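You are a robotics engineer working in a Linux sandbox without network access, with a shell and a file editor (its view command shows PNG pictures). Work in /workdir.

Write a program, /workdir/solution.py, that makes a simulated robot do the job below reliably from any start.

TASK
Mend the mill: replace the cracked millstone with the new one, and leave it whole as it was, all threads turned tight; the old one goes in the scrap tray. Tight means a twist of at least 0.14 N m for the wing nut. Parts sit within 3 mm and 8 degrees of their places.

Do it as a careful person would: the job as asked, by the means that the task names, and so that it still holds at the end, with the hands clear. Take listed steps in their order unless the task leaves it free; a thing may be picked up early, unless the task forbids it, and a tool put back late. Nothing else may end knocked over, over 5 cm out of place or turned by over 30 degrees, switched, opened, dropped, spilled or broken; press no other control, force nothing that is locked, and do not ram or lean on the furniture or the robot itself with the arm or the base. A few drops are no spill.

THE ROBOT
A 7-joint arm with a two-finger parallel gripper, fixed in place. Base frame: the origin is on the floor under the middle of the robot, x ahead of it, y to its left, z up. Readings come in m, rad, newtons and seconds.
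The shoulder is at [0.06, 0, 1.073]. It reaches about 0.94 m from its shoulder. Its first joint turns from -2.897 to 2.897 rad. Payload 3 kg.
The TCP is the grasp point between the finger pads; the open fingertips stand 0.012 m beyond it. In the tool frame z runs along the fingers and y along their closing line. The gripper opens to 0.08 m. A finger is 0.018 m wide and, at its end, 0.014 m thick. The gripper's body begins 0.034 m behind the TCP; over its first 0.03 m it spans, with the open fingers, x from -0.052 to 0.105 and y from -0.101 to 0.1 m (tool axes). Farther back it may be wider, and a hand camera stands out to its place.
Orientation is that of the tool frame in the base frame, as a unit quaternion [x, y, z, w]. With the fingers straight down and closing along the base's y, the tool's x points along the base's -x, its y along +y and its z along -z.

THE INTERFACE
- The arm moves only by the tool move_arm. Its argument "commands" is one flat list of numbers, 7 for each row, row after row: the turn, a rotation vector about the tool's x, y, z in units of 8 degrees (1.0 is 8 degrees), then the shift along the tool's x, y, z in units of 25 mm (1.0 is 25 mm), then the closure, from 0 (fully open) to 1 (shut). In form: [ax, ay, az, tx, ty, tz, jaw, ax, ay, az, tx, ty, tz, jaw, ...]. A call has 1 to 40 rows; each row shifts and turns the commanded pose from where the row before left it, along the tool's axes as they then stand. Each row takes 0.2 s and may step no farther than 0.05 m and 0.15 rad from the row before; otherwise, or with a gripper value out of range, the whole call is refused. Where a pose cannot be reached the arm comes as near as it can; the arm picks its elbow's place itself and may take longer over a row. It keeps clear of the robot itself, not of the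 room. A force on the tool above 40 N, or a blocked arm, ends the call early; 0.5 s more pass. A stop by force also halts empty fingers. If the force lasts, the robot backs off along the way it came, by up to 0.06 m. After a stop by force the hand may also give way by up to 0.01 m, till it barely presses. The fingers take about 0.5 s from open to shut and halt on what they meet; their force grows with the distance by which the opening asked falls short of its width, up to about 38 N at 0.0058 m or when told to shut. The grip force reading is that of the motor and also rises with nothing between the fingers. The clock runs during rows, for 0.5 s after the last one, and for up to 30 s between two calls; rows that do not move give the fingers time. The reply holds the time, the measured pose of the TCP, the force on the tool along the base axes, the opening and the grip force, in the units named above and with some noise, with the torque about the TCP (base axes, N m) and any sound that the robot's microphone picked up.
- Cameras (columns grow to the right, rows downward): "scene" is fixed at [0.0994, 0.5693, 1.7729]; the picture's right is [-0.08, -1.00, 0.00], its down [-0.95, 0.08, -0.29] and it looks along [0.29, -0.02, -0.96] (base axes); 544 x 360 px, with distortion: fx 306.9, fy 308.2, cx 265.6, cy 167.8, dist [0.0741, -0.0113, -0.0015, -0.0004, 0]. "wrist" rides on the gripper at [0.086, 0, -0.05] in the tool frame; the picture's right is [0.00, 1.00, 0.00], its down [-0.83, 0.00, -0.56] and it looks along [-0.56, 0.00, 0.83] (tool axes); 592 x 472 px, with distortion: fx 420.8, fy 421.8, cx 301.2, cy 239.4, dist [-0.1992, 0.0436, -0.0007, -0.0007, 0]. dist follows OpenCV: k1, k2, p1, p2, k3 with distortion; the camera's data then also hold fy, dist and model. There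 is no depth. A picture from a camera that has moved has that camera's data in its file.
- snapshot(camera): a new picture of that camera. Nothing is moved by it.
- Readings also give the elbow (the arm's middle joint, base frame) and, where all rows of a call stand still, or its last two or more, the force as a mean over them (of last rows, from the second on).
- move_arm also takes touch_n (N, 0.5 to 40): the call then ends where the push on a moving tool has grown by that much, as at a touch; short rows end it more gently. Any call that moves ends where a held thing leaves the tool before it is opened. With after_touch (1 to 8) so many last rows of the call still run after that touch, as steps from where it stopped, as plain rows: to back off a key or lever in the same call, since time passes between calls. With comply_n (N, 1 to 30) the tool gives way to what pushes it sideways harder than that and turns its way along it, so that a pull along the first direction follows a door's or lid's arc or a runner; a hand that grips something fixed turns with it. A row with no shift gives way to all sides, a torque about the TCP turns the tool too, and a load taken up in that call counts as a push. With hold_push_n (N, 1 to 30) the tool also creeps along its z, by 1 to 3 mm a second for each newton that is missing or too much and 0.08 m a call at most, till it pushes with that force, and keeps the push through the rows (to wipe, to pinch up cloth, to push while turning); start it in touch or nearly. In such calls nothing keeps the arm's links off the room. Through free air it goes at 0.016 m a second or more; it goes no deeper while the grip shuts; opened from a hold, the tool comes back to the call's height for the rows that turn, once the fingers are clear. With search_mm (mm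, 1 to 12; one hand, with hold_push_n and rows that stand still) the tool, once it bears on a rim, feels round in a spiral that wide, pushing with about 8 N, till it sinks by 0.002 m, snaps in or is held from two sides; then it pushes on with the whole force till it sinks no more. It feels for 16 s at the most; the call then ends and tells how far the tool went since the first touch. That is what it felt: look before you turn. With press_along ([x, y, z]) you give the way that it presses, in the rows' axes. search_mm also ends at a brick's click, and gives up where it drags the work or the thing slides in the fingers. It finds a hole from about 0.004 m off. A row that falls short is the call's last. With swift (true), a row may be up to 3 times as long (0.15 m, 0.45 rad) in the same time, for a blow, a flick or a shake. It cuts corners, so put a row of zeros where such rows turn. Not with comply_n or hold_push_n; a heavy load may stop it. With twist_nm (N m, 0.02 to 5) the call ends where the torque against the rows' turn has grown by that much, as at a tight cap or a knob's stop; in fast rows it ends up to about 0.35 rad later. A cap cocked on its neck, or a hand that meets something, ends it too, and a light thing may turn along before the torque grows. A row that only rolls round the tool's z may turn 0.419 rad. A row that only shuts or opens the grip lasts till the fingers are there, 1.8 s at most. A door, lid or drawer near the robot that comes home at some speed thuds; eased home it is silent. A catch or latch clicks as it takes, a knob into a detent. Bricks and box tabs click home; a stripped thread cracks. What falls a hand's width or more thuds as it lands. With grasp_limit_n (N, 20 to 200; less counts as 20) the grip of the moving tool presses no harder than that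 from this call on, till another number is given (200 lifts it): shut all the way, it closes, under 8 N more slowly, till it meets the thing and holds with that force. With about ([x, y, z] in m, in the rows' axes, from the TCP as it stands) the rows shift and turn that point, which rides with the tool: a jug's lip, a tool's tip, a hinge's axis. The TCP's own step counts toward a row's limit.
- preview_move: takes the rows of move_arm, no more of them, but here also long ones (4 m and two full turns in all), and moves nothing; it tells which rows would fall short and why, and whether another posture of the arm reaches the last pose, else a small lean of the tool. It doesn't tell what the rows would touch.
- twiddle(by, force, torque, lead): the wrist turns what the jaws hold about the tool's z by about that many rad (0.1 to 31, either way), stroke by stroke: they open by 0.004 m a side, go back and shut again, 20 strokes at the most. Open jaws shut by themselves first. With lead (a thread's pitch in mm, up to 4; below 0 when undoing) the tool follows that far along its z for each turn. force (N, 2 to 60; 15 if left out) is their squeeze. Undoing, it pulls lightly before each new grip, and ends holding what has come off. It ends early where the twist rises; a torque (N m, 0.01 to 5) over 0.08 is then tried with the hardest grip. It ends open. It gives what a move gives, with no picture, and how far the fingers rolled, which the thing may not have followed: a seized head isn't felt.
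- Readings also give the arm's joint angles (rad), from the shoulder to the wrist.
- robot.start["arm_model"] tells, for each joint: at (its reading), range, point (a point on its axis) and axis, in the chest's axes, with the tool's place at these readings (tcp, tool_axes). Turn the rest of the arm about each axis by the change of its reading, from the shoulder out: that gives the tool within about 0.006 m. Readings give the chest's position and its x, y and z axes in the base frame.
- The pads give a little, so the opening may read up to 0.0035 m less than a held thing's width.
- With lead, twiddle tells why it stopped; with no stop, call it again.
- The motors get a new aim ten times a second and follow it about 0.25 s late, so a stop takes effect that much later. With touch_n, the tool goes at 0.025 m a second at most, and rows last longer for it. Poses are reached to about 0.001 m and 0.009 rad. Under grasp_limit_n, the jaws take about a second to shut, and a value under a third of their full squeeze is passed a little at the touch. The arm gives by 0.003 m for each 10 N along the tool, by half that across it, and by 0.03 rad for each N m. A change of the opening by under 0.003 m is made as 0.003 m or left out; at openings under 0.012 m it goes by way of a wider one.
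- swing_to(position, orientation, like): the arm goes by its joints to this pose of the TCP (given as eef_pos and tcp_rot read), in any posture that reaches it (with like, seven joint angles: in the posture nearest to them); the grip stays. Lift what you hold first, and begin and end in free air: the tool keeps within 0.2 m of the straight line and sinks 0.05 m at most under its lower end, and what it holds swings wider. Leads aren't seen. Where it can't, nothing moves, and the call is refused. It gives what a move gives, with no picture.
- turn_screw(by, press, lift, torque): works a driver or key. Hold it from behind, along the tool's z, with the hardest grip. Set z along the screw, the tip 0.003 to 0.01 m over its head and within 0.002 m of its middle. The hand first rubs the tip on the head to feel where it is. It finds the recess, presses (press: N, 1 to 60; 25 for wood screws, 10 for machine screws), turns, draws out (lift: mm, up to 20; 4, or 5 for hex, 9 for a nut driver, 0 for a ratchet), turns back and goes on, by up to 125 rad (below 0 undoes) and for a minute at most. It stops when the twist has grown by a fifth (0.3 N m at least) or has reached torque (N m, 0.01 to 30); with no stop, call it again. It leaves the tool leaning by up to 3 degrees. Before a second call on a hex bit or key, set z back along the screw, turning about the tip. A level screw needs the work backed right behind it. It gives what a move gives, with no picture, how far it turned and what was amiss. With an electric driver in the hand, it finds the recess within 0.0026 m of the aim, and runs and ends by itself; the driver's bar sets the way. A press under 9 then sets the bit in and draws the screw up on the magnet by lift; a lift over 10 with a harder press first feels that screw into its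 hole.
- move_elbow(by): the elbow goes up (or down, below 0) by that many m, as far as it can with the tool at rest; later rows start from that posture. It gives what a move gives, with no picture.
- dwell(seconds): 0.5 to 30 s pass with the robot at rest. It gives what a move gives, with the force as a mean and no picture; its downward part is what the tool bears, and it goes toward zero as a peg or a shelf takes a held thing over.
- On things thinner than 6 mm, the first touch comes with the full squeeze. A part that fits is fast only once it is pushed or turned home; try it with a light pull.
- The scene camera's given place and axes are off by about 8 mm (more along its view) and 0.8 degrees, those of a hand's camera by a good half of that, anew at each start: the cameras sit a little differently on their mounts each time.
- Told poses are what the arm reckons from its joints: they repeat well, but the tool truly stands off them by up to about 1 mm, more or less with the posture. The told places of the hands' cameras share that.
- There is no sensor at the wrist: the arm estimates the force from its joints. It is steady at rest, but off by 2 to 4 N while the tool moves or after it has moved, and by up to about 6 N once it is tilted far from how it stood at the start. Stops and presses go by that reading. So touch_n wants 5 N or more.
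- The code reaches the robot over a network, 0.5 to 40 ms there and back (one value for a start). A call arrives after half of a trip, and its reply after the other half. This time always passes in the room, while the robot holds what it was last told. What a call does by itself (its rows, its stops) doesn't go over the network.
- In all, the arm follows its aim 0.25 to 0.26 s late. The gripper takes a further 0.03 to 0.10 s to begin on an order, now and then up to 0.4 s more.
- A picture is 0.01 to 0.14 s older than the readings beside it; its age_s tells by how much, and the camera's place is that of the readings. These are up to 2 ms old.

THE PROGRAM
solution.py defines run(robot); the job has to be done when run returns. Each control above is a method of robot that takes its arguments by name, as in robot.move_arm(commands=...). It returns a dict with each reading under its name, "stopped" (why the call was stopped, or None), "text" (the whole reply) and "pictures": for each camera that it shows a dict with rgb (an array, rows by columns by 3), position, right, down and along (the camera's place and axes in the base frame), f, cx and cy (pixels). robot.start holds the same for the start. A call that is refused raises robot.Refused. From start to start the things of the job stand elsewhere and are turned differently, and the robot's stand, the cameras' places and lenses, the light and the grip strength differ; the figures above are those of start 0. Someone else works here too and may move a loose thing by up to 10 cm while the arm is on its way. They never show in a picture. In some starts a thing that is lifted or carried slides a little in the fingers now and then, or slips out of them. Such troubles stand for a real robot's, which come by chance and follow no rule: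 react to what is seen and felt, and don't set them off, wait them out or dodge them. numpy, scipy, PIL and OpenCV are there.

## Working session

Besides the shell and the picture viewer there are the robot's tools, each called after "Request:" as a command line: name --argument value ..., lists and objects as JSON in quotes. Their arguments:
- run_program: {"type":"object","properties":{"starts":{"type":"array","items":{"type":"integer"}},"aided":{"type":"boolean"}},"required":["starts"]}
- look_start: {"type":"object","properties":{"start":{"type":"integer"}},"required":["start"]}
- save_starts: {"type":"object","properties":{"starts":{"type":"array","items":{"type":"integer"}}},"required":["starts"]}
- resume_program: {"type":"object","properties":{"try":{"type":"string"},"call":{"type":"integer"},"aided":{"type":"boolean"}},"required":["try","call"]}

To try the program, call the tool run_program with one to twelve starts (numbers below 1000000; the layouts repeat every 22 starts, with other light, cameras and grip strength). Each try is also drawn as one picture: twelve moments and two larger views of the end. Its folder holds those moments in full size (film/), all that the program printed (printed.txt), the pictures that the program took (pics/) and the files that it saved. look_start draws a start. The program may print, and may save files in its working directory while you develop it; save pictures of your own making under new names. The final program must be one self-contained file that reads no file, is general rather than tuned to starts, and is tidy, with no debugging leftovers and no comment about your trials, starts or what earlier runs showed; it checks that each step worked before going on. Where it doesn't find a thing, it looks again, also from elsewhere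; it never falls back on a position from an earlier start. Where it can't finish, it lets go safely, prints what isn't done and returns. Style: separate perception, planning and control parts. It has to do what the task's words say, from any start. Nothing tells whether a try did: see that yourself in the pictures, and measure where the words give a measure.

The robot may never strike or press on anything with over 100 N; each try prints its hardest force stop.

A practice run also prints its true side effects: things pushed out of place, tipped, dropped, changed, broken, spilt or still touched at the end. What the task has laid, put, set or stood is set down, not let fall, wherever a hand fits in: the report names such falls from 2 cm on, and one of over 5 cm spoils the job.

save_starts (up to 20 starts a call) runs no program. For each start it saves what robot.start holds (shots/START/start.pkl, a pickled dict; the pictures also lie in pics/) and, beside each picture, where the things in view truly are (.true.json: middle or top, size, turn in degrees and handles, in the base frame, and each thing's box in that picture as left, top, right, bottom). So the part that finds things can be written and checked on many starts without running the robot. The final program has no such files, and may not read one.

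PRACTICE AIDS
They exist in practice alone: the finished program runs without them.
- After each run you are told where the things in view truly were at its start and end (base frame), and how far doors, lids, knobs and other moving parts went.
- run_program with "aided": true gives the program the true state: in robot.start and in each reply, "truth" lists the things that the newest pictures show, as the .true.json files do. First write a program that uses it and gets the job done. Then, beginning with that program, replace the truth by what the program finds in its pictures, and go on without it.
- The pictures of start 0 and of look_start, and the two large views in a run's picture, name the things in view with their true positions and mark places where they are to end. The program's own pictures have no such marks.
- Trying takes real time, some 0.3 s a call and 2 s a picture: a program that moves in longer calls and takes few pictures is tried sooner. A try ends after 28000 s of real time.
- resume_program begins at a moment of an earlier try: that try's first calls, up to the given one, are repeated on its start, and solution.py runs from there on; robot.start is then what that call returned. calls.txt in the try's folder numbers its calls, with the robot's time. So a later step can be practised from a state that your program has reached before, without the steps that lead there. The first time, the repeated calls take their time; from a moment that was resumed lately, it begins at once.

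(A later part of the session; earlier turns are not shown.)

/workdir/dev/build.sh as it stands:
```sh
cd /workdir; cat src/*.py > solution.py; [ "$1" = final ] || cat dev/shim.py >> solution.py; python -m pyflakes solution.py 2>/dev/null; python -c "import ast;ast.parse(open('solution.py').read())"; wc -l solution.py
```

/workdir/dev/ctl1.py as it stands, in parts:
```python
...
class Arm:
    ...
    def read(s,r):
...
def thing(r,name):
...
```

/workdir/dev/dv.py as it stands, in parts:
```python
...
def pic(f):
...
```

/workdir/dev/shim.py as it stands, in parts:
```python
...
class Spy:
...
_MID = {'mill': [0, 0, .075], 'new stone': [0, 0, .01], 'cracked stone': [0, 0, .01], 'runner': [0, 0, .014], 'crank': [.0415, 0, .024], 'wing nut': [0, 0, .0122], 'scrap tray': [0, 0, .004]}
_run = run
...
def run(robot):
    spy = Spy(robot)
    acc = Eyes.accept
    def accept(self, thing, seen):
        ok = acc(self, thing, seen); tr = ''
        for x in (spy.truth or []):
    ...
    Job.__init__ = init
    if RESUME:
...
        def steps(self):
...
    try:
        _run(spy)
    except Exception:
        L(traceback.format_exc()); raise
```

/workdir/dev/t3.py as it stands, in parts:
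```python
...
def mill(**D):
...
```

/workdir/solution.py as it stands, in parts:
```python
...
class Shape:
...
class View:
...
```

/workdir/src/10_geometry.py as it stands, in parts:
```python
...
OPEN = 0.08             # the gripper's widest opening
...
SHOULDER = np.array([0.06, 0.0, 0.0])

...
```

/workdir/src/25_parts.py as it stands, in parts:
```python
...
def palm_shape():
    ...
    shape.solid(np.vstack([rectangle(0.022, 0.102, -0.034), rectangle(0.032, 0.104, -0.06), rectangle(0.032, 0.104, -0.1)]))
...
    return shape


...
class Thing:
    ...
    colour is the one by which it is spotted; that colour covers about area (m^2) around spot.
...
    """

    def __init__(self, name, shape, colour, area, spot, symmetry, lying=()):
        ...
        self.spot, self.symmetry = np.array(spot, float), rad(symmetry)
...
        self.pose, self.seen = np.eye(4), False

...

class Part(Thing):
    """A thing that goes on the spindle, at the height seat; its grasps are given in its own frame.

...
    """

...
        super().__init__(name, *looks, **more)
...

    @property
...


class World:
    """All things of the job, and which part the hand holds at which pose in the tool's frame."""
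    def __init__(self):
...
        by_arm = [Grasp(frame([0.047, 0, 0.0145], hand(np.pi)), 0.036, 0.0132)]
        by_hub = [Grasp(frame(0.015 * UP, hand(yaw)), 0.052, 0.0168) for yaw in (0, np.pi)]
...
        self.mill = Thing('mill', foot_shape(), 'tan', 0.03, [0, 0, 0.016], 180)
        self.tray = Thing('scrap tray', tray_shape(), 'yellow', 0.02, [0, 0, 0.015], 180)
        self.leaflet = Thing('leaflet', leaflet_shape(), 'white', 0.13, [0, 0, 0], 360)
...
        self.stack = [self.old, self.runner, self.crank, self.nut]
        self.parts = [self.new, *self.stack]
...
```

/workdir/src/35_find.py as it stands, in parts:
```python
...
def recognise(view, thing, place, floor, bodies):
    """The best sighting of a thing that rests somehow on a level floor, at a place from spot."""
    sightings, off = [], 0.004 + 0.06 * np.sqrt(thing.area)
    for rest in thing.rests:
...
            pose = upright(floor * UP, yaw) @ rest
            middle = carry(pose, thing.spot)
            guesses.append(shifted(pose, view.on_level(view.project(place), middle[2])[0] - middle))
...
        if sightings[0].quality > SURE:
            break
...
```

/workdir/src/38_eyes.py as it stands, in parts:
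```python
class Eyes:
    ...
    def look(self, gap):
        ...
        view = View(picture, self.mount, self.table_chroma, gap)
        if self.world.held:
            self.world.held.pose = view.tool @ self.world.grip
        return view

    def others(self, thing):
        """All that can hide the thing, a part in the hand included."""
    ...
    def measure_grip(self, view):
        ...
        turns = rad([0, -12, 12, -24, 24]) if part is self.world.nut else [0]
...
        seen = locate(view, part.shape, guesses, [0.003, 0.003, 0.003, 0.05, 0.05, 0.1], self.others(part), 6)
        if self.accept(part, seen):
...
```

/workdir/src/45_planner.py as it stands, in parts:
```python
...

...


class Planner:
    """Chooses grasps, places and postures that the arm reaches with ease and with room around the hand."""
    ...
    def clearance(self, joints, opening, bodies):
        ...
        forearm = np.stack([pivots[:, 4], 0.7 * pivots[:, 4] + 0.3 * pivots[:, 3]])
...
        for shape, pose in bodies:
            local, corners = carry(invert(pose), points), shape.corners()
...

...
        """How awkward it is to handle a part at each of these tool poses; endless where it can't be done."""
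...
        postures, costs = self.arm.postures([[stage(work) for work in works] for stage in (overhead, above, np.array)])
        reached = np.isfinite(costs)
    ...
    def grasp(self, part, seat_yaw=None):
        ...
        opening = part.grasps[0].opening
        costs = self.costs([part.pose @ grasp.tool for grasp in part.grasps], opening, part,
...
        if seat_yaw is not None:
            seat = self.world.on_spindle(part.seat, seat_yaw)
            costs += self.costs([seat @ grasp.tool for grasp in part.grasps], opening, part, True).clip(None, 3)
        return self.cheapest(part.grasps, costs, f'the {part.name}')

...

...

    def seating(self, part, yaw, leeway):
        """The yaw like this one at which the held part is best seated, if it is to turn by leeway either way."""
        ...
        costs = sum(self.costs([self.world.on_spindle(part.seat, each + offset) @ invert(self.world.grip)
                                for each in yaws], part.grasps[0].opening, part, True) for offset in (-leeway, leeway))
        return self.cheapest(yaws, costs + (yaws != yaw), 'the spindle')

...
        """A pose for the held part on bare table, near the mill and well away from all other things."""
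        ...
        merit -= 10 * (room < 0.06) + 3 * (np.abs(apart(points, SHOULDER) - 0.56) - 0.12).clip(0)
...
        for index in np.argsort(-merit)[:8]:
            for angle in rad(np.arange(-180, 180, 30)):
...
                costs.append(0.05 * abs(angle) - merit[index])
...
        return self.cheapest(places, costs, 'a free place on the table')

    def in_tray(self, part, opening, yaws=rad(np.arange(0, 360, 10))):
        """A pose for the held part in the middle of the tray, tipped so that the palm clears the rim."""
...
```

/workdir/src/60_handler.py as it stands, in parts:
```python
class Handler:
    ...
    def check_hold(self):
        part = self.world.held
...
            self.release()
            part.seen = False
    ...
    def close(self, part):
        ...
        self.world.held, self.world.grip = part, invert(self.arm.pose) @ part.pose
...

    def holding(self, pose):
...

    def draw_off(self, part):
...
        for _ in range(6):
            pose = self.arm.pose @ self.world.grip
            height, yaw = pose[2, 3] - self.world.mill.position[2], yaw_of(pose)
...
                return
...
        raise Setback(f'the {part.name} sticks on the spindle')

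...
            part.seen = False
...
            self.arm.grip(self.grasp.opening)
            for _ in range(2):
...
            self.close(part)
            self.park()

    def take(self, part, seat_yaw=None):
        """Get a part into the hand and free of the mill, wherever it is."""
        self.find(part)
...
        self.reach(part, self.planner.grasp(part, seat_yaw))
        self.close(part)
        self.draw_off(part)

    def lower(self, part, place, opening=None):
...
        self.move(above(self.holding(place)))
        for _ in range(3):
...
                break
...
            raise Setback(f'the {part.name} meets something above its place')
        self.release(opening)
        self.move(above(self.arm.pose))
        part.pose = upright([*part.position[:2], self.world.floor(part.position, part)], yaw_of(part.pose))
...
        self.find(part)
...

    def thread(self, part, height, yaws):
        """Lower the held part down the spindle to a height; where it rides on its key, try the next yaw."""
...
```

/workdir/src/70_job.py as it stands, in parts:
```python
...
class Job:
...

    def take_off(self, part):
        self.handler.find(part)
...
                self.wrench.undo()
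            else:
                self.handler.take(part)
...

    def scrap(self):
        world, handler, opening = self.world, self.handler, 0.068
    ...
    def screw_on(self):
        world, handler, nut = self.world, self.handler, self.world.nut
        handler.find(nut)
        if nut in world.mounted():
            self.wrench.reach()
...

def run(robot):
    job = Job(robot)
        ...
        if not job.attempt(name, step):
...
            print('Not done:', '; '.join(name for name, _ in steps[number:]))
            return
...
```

```bash
cd /workdir && cat > dev/ed.py <<'EOF'
def sub(f,a,b):
    f='/workdir/'+f;s=open(f).read();assert s.count(a)==1,(f,a,s.count(a));open(f,'w').write(s.replace(a,b))
def between(f,a,b,new):
    f='/workdir/'+f;s=open(f).read();i=s.index(a);j=s.index(b,i+1) if b else len(s);open(f,'w').write(s[:i]+new+s[j:])
EOF
python - <<'EOF'
exec(open('/workdir/dev/ed.py').read())
P='src/25_parts.py'
sub(P,"""    shape.cone(0.053, -0.25, 0.053, -0.06)
    shape.block([0.03, -0.022, -0.085], [0.106, 0.022, -0.034])
""","""    shape.cone(0.052, -0.2, 0.052, -0.046)
    camera = (0.03, -0.04), (0.07, -0.04), (0.106, -0.059), (0.106, -0.09), (0.03, -0.09)
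    shape.solid(np.array([[x, y, z] for x, z in camera for y in (-0.022, 0.022)]))
""")
sub(P,"""    symmetry is the turn about its axis after which it looks the same; lying lists the rolls about
    its x axis at which it can rest when it has fallen over.
""","""    symmetry is the turn about its axis after which it looks the same; lying lists how it can rest
    when it has fallen over, as a roll about its x axis after a turn about its own axis (degrees).
""")
sub(P,"""        self.rests = [self.resting(frame(axes=turn([roll, 0, 0])), 0) for roll in rad([0, *lying])]
""","""        self.rests = [self.resting(frame(axes=turn([roll, 0, 0]) @ turn(UP * spin)), 0)
                      for roll, spin in rad([(0, 0), *lying])]
""")
between(P,"class Part(Thing):","class World:",'''class Part(Thing):
    """A thing that goes on the spindle, at the height seat; its grasps are given in its own frame.

    grasps serve while it stands. When it has fallen, the fingers close along its x axis at the
    place and with the width of the grasp crosswise, so that leaning the hand rights it.
    """

    def __init__(self, name, seat, grasps, crosswise, *looks, **more):
        super().__init__(name, *looks, **more)
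        self.seat, self.grasps, self.crosswise = seat, grasps, crosswise

    @property
    def fallen(self):
        return tilt_of(self.pose) > rad(25)


''')
between(P,"        by_rim = [","        self.stack = [",'''        by_rim = [Grasp(frame(0.016 * UP, hand(yaw, rad(45))), OPEN, 0.0575) for yaw in rad(np.arange(0, 360, 10))]
        by_arm = [Grasp(frame([0.047, 0, 0.0145], hand(np.pi)), 0.036, 0.0132)]
        by_hub = [Grasp(frame(0.015 * UP, hand(yaw)), 0.052, 0.0168) for yaw in (0, np.pi)]
        by_knob = Grasp(frame([0.0857, 0, 0.0325]), 0.04, 0.0225)
        by_wings = Grasp(frame(0.0165 * UP), 0.056, 0.039)
        self.mill = Thing('mill', foot_shape(), 'tan', 0.03, [0, 0, 0.016], 180)
        self.tray = Thing('scrap tray', tray_shape(), 'yellow', 0.02, [0, 0, 0.015], 180)
        self.leaflet = Thing('leaflet', leaflet_shape(), 'white', 0.13, [0, 0, 0], 360)
        self.old = Part('cracked stone', 0.082, by_rim, by_rim[0], stone_shape(False), 'grey', 0.003, [0, 0, 0.01], 10,
                        lying=[(90, 0)])
        self.new = Part('new stone', 0.082, by_rim, by_rim[0], stone_shape(True), 'white', 0.003, [0, 0, 0.012], 20,
                        lying=[(90, 0), (90, 10), (180, 0)])
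        self.runner = Part('runner', 0.102, by_rim, by_rim[0], runner_shape(), 'grey', 0.003, [0, 0, 0.014], 60,
                           lying=[(90, 0), (90, 20), (90, 40), (180, 0)])
        self.crank = Part('crank', 0.124, by_arm, by_knob, crank_shape(), 'white', 0.0016, [0.03, 0, 0.01], 360,
                          lying=[(-90, -1.5), (90, 1.5)])
        self.nut = Part('wing nut', 0.136, by_hub, by_wings, nut_shape(), 'yellow', 0.0006, [0, 0, 0.012], 180,
                        lying=[(90, 0), (90, -18), (90, 18), (120, 0), (180, 0)])
''')
F='src/35_find.py'
between(F,"    sightings, off = ","        if sightings[0]",'''    sightings, off = [], 0.004 + 0.06 * np.sqrt(thing.area)
    for rest in thing.rests:
        guesses, level = [], abs(rest[2, 2]) > 0.9
        for yaw in np.arange(0, (thing.symmetry if level else 2 * np.pi) - 1e-6, rad(10)):
            pose = upright(floor * UP, yaw) @ rest
            middle = carry(pose, thing.spot)
            guesses.append(shifted(pose, view.on_level(view.project(place), middle[2])[0] - middle))
        tilt = 0.01 if level else 0.03
        sightings.append(locate(view, thing.shape, guesses, [off, off, 0.001, tilt, tilt, 0.15], bodies, 4))
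''')
E='src/38_eyes.py'
sub(E,"""        guesses = [turned(part.pose, angle * part.pose[:3, 2], part.position) for angle in turns]
""","""        guesses = [shifted(turned(part.pose, angle * part.pose[:3, 2], part.position), -slid * UP)
                   for angle in turns for slid in (0, 0.006, 0.012, 0.018)]
""")
sub(E,"[0.003, 0.003, 0.003, 0.03, 0.03, 0.1], self.others(part))","[0.003, 0.003, 0.003, 0.05, 0.05, 0.1], self.others(part), 6)")

N='src/45_planner.py'
sub(N,"""class Planner:""",'''def setting_lean(grip):
    """The hand's lean for setting down a part, as upright as the table lets it be; and the tilt that is left."""
    level = np.arctan2(grip[0, 2], -grip[2, 2])
    for tilt in rad([0, 90, -90, 180]):
        wanted = wrap(level + tilt)
        lean = np.clip(wanted, *LEANS)
        if abs(lean - wanted) < rad(22):
            return lean, abs(tilt) + abs(lean - wanted)


class Planner:''')
sub('src/10_geometry.py',"SHOULDER = ","LEANS = rad([-33, 52])   # between these the hand's body stays clear of the table\nSHOULDER = ")
sub(N,"""        room = np.full(len(joints), self.AMPLE)
""","""        room = np.minimum(self.AMPLE, forearm[..., 2].min(0) - TABLE - 0.075)
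""")
between(N,"    def costs(","        postures, costs = ",'''    def costs(self, works, opening, part, on_spindle=False):
        """How awkward it is to handle a part at each of these tool poses; endless where it can't be done."""
        bodies = self.world.bodies(part, *([self.world.mill, *self.world.mounted()] if on_spindle else []))
''')
sub(N,"for grasp in part.grasps], opening, part)\n        if seat_yaw","for grasp in part.grasps], opening, part,\n                           part in self.world.mounted())\n        if seat_yaw")
sub(N,"opening, part).clip(None, 3)","opening, part, True).clip(None, 3)")
sub(N,"part.grasps[0].opening, part) for offset in","part.grasps[0].opening, part, True) for offset in")
sub(N,"    def seating(",'''    def viewpoint(self, part):
        """A pose above which the camera has a close view of a part."""
        works = [frame(part.middle + 0.03 * UP, hand(yaw, rad(25))) for yaw in rad(np.arange(0, 360, 20))]
        return self.cheapest(works, self.costs(works, OPEN, part), f'the {part.name}')

    def rescue(self, part):
        """The grasp of a fallen part that lets it be set down most upright."""
        point = carry(part.pose, part.crosswise.tool[:3, 3])
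        point[2] = max(point[2], self.world.floor(point, part) + 0.015)
        axis = part.pose[:3, 2]
        yaws = np.arctan2(axis[1], axis[0]) + rad([0, 180])
        if abs(axis[2]) > 0.9:
            yaws = yaw_of(part.pose) + rad([-90, 90] if part is self.world.nut else np.arange(0, 360, 30))
        works = [frame(point, hand(yaw, lean)) for yaw in yaws for lean in np.linspace(*LEANS, 12)]
        tilts = np.array([setting_lean(invert(work) @ part.pose)[1] for work in works])
        work = self.cheapest(works, self.costs(works, part.crosswise.opening, part) + 3 * tilts, f'the {part.name}')
        return part.crosswise._replace(tool=invert(part.pose) @ work)

    def seating(''')
sub(N,"    def parking(self, part, tool):","    def parking(self, part, tool, opening):")
between(N,"        places, costs = [], []","    def in_tray(",'''        places, costs, lean = [], [], setting_lean(world.grip)[0]
        for index in np.argsort(-merit)[:8]:
            for angle in rad(np.arange(-180, 180, 30)):
                yaw = yaw_of(tool) + bearing(points[index]) - bearing(tool[:3, 3]) + angle
                place = frame(axes=hand(yaw, lean)) @ world.grip
                places.append(part.resting(shifted(place, points[index] - carry(place, part.spot)), TABLE))
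                costs.append(0.05 * abs(angle) - merit[index])
        costs += self.costs([place @ invert(world.grip) for place in places], opening, part)
        return self.cheapest(places, costs, 'a free place on the table')

''')
H='src/60_handler.py'
sub(H,"""        if part and self.arm.gap < self.grasp.width - 0.005:
""","""        if part and (self.arm.gap < 0.002 or 'left the tool' in (self.arm.stopped or '')):
""")
sub(H,"        self.world.grip[1, 3] = 0\n","        self.world.grip[1, 3] = invert(self.grasp.tool)[1, 3]\n")
between(H,"    def take(","    def thread(",'''    def stand_up(self, part):
        """Take a fallen part and set it down on a free place, as upright as one move can bring it."""
        self.travel(self.planner.viewpoint(part))
        if not self.eyes.pick_out([self.look()], part):
            part.seen = False
            raise Setback(f'the {part.name} is not where it was')
        if part.fallen:
            self.grasp = self.planner.rescue(part)
            self.travel(part.pose @ self.grasp.tool)
            self.arm.grip(self.grasp.opening)
            for _ in range(2):
                self.feel(part.pose @ self.grasp.tool)
            self.close(part)
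            self.park()

    def take(self, part, seat_yaw=None):
        """Get a part into the hand and free of the mill, wherever it is."""
        self.find(part)
        for _ in range(4):
            if part.fallen:
                self.stand_up(part)
        if part.fallen:
            raise Setback(f'the {part.name} does not stay upright')
        self.reach(part, self.planner.grasp(part, seat_yaw))
        self.close(part)
        self.draw_off(part)

    def lower(self, part, place, opening=None):
        """Set the held part down at a place below the hand, let go, and see where it has come to rest."""
        self.move(above(self.holding(place)))
        for _ in range(3):
            if self.feel(self.holding(shifted(place, -0.002 * UP))):
                break
        if self.arm.pose[2, 3] > self.holding(place)[2, 3] + 0.025:
            self.planner.ground.block(place[:3, 3])
            raise Setback(f'the {part.name} meets something above its place')
        self.release(opening)
        self.move(above(self.arm.pose))
        part.pose = upright([*part.position[:2], self.world.floor(part.position, part)], yaw_of(part.pose))
        part.seen = tilt_of(place) < rad(45) and self.eyes.follow(self.look(), part)
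        self.find(part)

    def park(self):
        """Set what the hand holds down on a free place of the table."""
        part = self.world.held
        self.draw_off(part)
        place = self.planner.parking(part, self.arm.pose, self.grasp.opening)
        work, middle = self.holding(place), carry(place, part.spot)
        self.travel(work)
        view = self.look()
        if not self.eyes.is_bare(view, [*middle[:2], TABLE]):
            self.planner.ground.block(middle)
            raise Setback('something lies on the place that was free')
        self.eyes.measure_grip(view)
        self.lower(part, part.resting(work @ self.world.grip, TABLE))

''')
between(H,"    def draw_off(","    def stand_up(",'''    def draw_off(self, part):
        """If the held part is on the spindle, level it and lift it clear."""
        for _ in range(6):
            pose = self.arm.pose @ self.world.grip
            height, yaw = pose[2, 3] - self.world.mill.position[2], yaw_of(pose)
            if apart(pose[:3, 3], self.world.mill.position) > 0.008 or height > SPINDLE_TIP + 0.006:
                return
            self.feel(*[self.holding(self.world.on_spindle(each, yaw)) for each in (height, SPINDLE_TIP + 0.008)])
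        raise Setback(f'the {part.name} sticks on the spindle')

''')
sub(H,"""        self.take(part)
        self.park(part)
        raise""","        raise")
J='src/70_job.py'
between(J,"    def take_off(","    def scrap(",'''    def take_off(self, part):
        self.handler.find(part)
        if part in self.world.mounted():
            if part is self.world.nut:
                self.wrench.undo()
            else:
                self.handler.take(part)
            self.handler.park()

''')
sub(J,"""        if world.held is not nut:
            handler.find(nut)
""","        handler.find(nut)\n")
sub(J,"""            try:
                step()
""","""            try:
                if self.world.held:
                    self.handler.park()
                step()
""")
between(J,"    def let_go(","def run(","\n")
sub(J,"            job.let_go()\n","            job.attempt(*steps[-1])\n")
S='dev/shim.py'
sub(S,"    try:\n        _run(spy)","""    if RESUME:
        stp = Job.steps
        def steps(self):
            import base64, zlib
            d = pickle.loads(zlib.decompress(base64.b64decode(RESUME))); w = self.world
            self.eyes.mount.told = d['told']; self.eyes.mount.correction = d['corr']; self.eyes.table_chroma = d['chroma']
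            for t in (w.mill, w.tray, w.leaflet, *w.parts):
                t.pose, t.seen = d['world'][t.name]
                if t.name in d['lost']: t.seen = False
            g = self.planner.ground = Ground([], []); g.room = d['room']
            self.handler.arm.opening = min(OPEN, self.handler.arm.gap)
            return EXPERIMENT(self) or stp(self)[d['step']:]
        Job.steps = steps
    try:
        _run(spy)""")
sub(S,"_run = run\n","_run = run\nRESUME = None\ndef EXPERIMENT(job): pass\n")
EOF
cat > dev/resume.py <<'EOF'
# usage: resume.py run_folder pic step [lost names...]  -> appends the state to solution.py
exec(open('/workdir/dev/dv.py').read())
import base64,zlib
r='/workdir/runs/'+sys.argv[1];v=pic(r+'/%03d.pkl'%int(sys.argv[2]));d=v.d
vs=[pic(r+'/%03d.pkl'%i) for i in range(3)]
for x in vs:x.mount=v.mount
w=pic(r+'/008.pkl').world;w.tray.seen=w.new.seen=w.leaflet.seen=False
st=dict(told=d['told'],corr=d['corr'],chroma=d['chroma'],world=d['world'],room=Ground(vs,w.bodies()).room,step=int(sys.argv[3]),lost=sys.argv[4:])
open('/workdir/solution.py','a').write('\nRESUME = %r\n'%base64.b64encode(zlib.compress(pickle.dumps(st))))
EOF
bash dev/build.sh; python dev/resume.py 022_start0 46 8 "wing nut"; cat src/70_job.py | tail -30
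```

```text
1622 solution.py
        handler.move(above(handler.arm.pose))
        handler.confirm(nut)
        if world.height(nut) > nut.seat + 0.002:
            raise Setback('the wing nut is not down on the crank')

    def draw_back(self):
        self.handler.travel(self.planner.sweep(bearing(self.world.mill.position))[0])

    def attempt(self, name, step):
        """Carry out a step, starting over after each setback; tells whether it worked."""
        for _ in range(self.ATTEMPTS):
            try:
                if self.world.held:
                    self.handler.park()
                step()
                return True
            except (Setback, self.handler.arm.robot.Refused) as setback:
                print(f'{name}: {setback}')
        return False


def run(robot):
    job = Job(robot)
    steps = job.steps()
    for number, (name, step) in enumerate(steps):
        if not job.attempt(name, step):
            job.attempt(*steps[-1])
            print('Not done:', '; '.join(name for name, _ in steps[number:]))
            return
    print('The mill is mended.')
```

Request:
resume_program --try "022_start0" --call 265 --aided true

```text
start 0: the program crashed; ended at 405 s after 0 calls; force stops 0; side effects: none; picture: runs/025_start0/film.png
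truly, at the start (base frame, m): seed mill foot middle [0.405, 0.573, 0.815], turned -33.0 degrees; new millstone middle [0.168, 0.645, 0.75], turned 131.0 degrees; runner stone middle [0.405, 0.573, 0.856], turned -33.0 degrees; mill crank middle [0.44, 0.55, 0.887], turned -33.0 degrees; wing nut middle [0.405, 0.573, 0.888], turned -33.0 degrees; cracked millstone middle [0.405, 0.573, 0.832], turned -33.0 degrees; scrap tray top [0.679, 0.41, 0.744], turned -45.0 degrees
truly, at the end (base frame, m): seed mill foot middle [0.405, 0.573, 0.815], turned -33.0 degrees; new millstone middle [0.404, 0.573, 0.832], turned 88.0 degrees; runner stone middle [0.404, 0.573, 0.856], turned -28.0 degrees; mill crank middle [0.446, 0.557, 0.883], turned -22.0 degrees; wing nut middle [0.289, 0.514, 0.749], turned 108.0 degrees; cracked millstone middle [0.676, 0.409, 0.754], turned 98.0 degrees; scrap tray top [0.679, 0.41, 0.744], turned -45.0 degrees; scrap tray middle [0.679, 0.41, 0.752], turned -45.0 degrees
Traceback (most recent call last):
  File "solution.py", line 1620, in run
    _run(spy)
    ~~~~^^^^^
  File "solution.py", line 1536, in run
    job = Job(robot)
  File "solution.py", line 1604, in init
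    spy.job = self; ini(self, r)
                    ~~~^^^^^^^^^
  File "solution.py", line 1433, in __init__
    self.handler = Handler(robot)
                   ~~~~~~~^^^^^^^
  File "solution.py", line 1151, in __init__
    self.eyes = Eyes(robot, self.world)
                ~~~~^^^^^^^^^^^^^^^^^^^
  File "solution.py", line 763, in __init__
    self.mount = Mount(invert(tool_pose(robot.start)) @ camera_pose(robot.start['pictures']['wrist']))
                                                                    ~~~~~~~~~~~~~~~~~~~~~~~^^^^^^^^^
KeyError: 'wrist'
```

```bash
cd /workdir && python - <<'EOF'
exec(open('/workdir/dev/ed.py').read())
sub('dev/shim.py',"    spy = Spy(robot)\n","""    spy = Spy(robot)
    if RESUME:
        spy.start = dict(spy.start); spy.start['pictures'] = {c: robot.snapshot(camera=c)['pictures'][c] for c in ('wrist', 'scene')}
""")
EOF
bash dev/build.sh; python dev/resume.py 022_start0 46 8 "wing nut"
```

```text
1624 solution.py
```

Request:
resume_program --try "022_start0" --call 265 --aided true

```text
start 0: the program ran to its end; ended at 799 s after 255 calls; force stops 0; side effects: none; picture: runs/026_start0/film.png
truly, at the start (base frame, m): seed mill foot middle [0.405, 0.573, 0.815], turned -33.0 degrees; new millstone middle [0.168, 0.645, 0.75], turned 131.0 degrees; runner stone middle [0.405, 0.573, 0.856], turned -33.0 degrees; mill crank middle [0.44, 0.55, 0.887], turned -33.0 degrees; wing nut middle [0.405, 0.573, 0.888], turned -33.0 degrees; cracked millstone middle [0.405, 0.573, 0.832], turned -33.0 degrees; scrap tray top [0.679, 0.41, 0.744], turned -45.0 degrees
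truly, at the end (base frame, m): seed mill foot middle [0.401, 0.571, 0.815], turned -169.0 degrees; new millstone middle [0.402, 0.571, 0.832], turned -48.0 degrees; runner stone middle [0.402, 0.571, 0.856], turned -164.0 degrees; mill crank middle [0.361, 0.561, 0.887], turned -166.0 degrees; wing nut middle [0.401, 0.571, 0.888], turned 61.0 degrees; cracked millstone middle [0.676, 0.409, 0.754], turned 98.0 degrees; scrap tray top [0.679, 0.41, 0.744], turned -45.0 degrees
screw the wing nut tight: the fingers missed the wing nut
screw the wing nut tight: the wing nut is not where it was
screw the wing nut tight: the wing nut is not where it was
screw the wing nut tight: the wing nut is not where it was
screw the wing nut tight: the wing nut is not where it was
screw the wing nut tight: the wing nut is not where it was
Not done: screw the wing nut tight; draw the hand back
```

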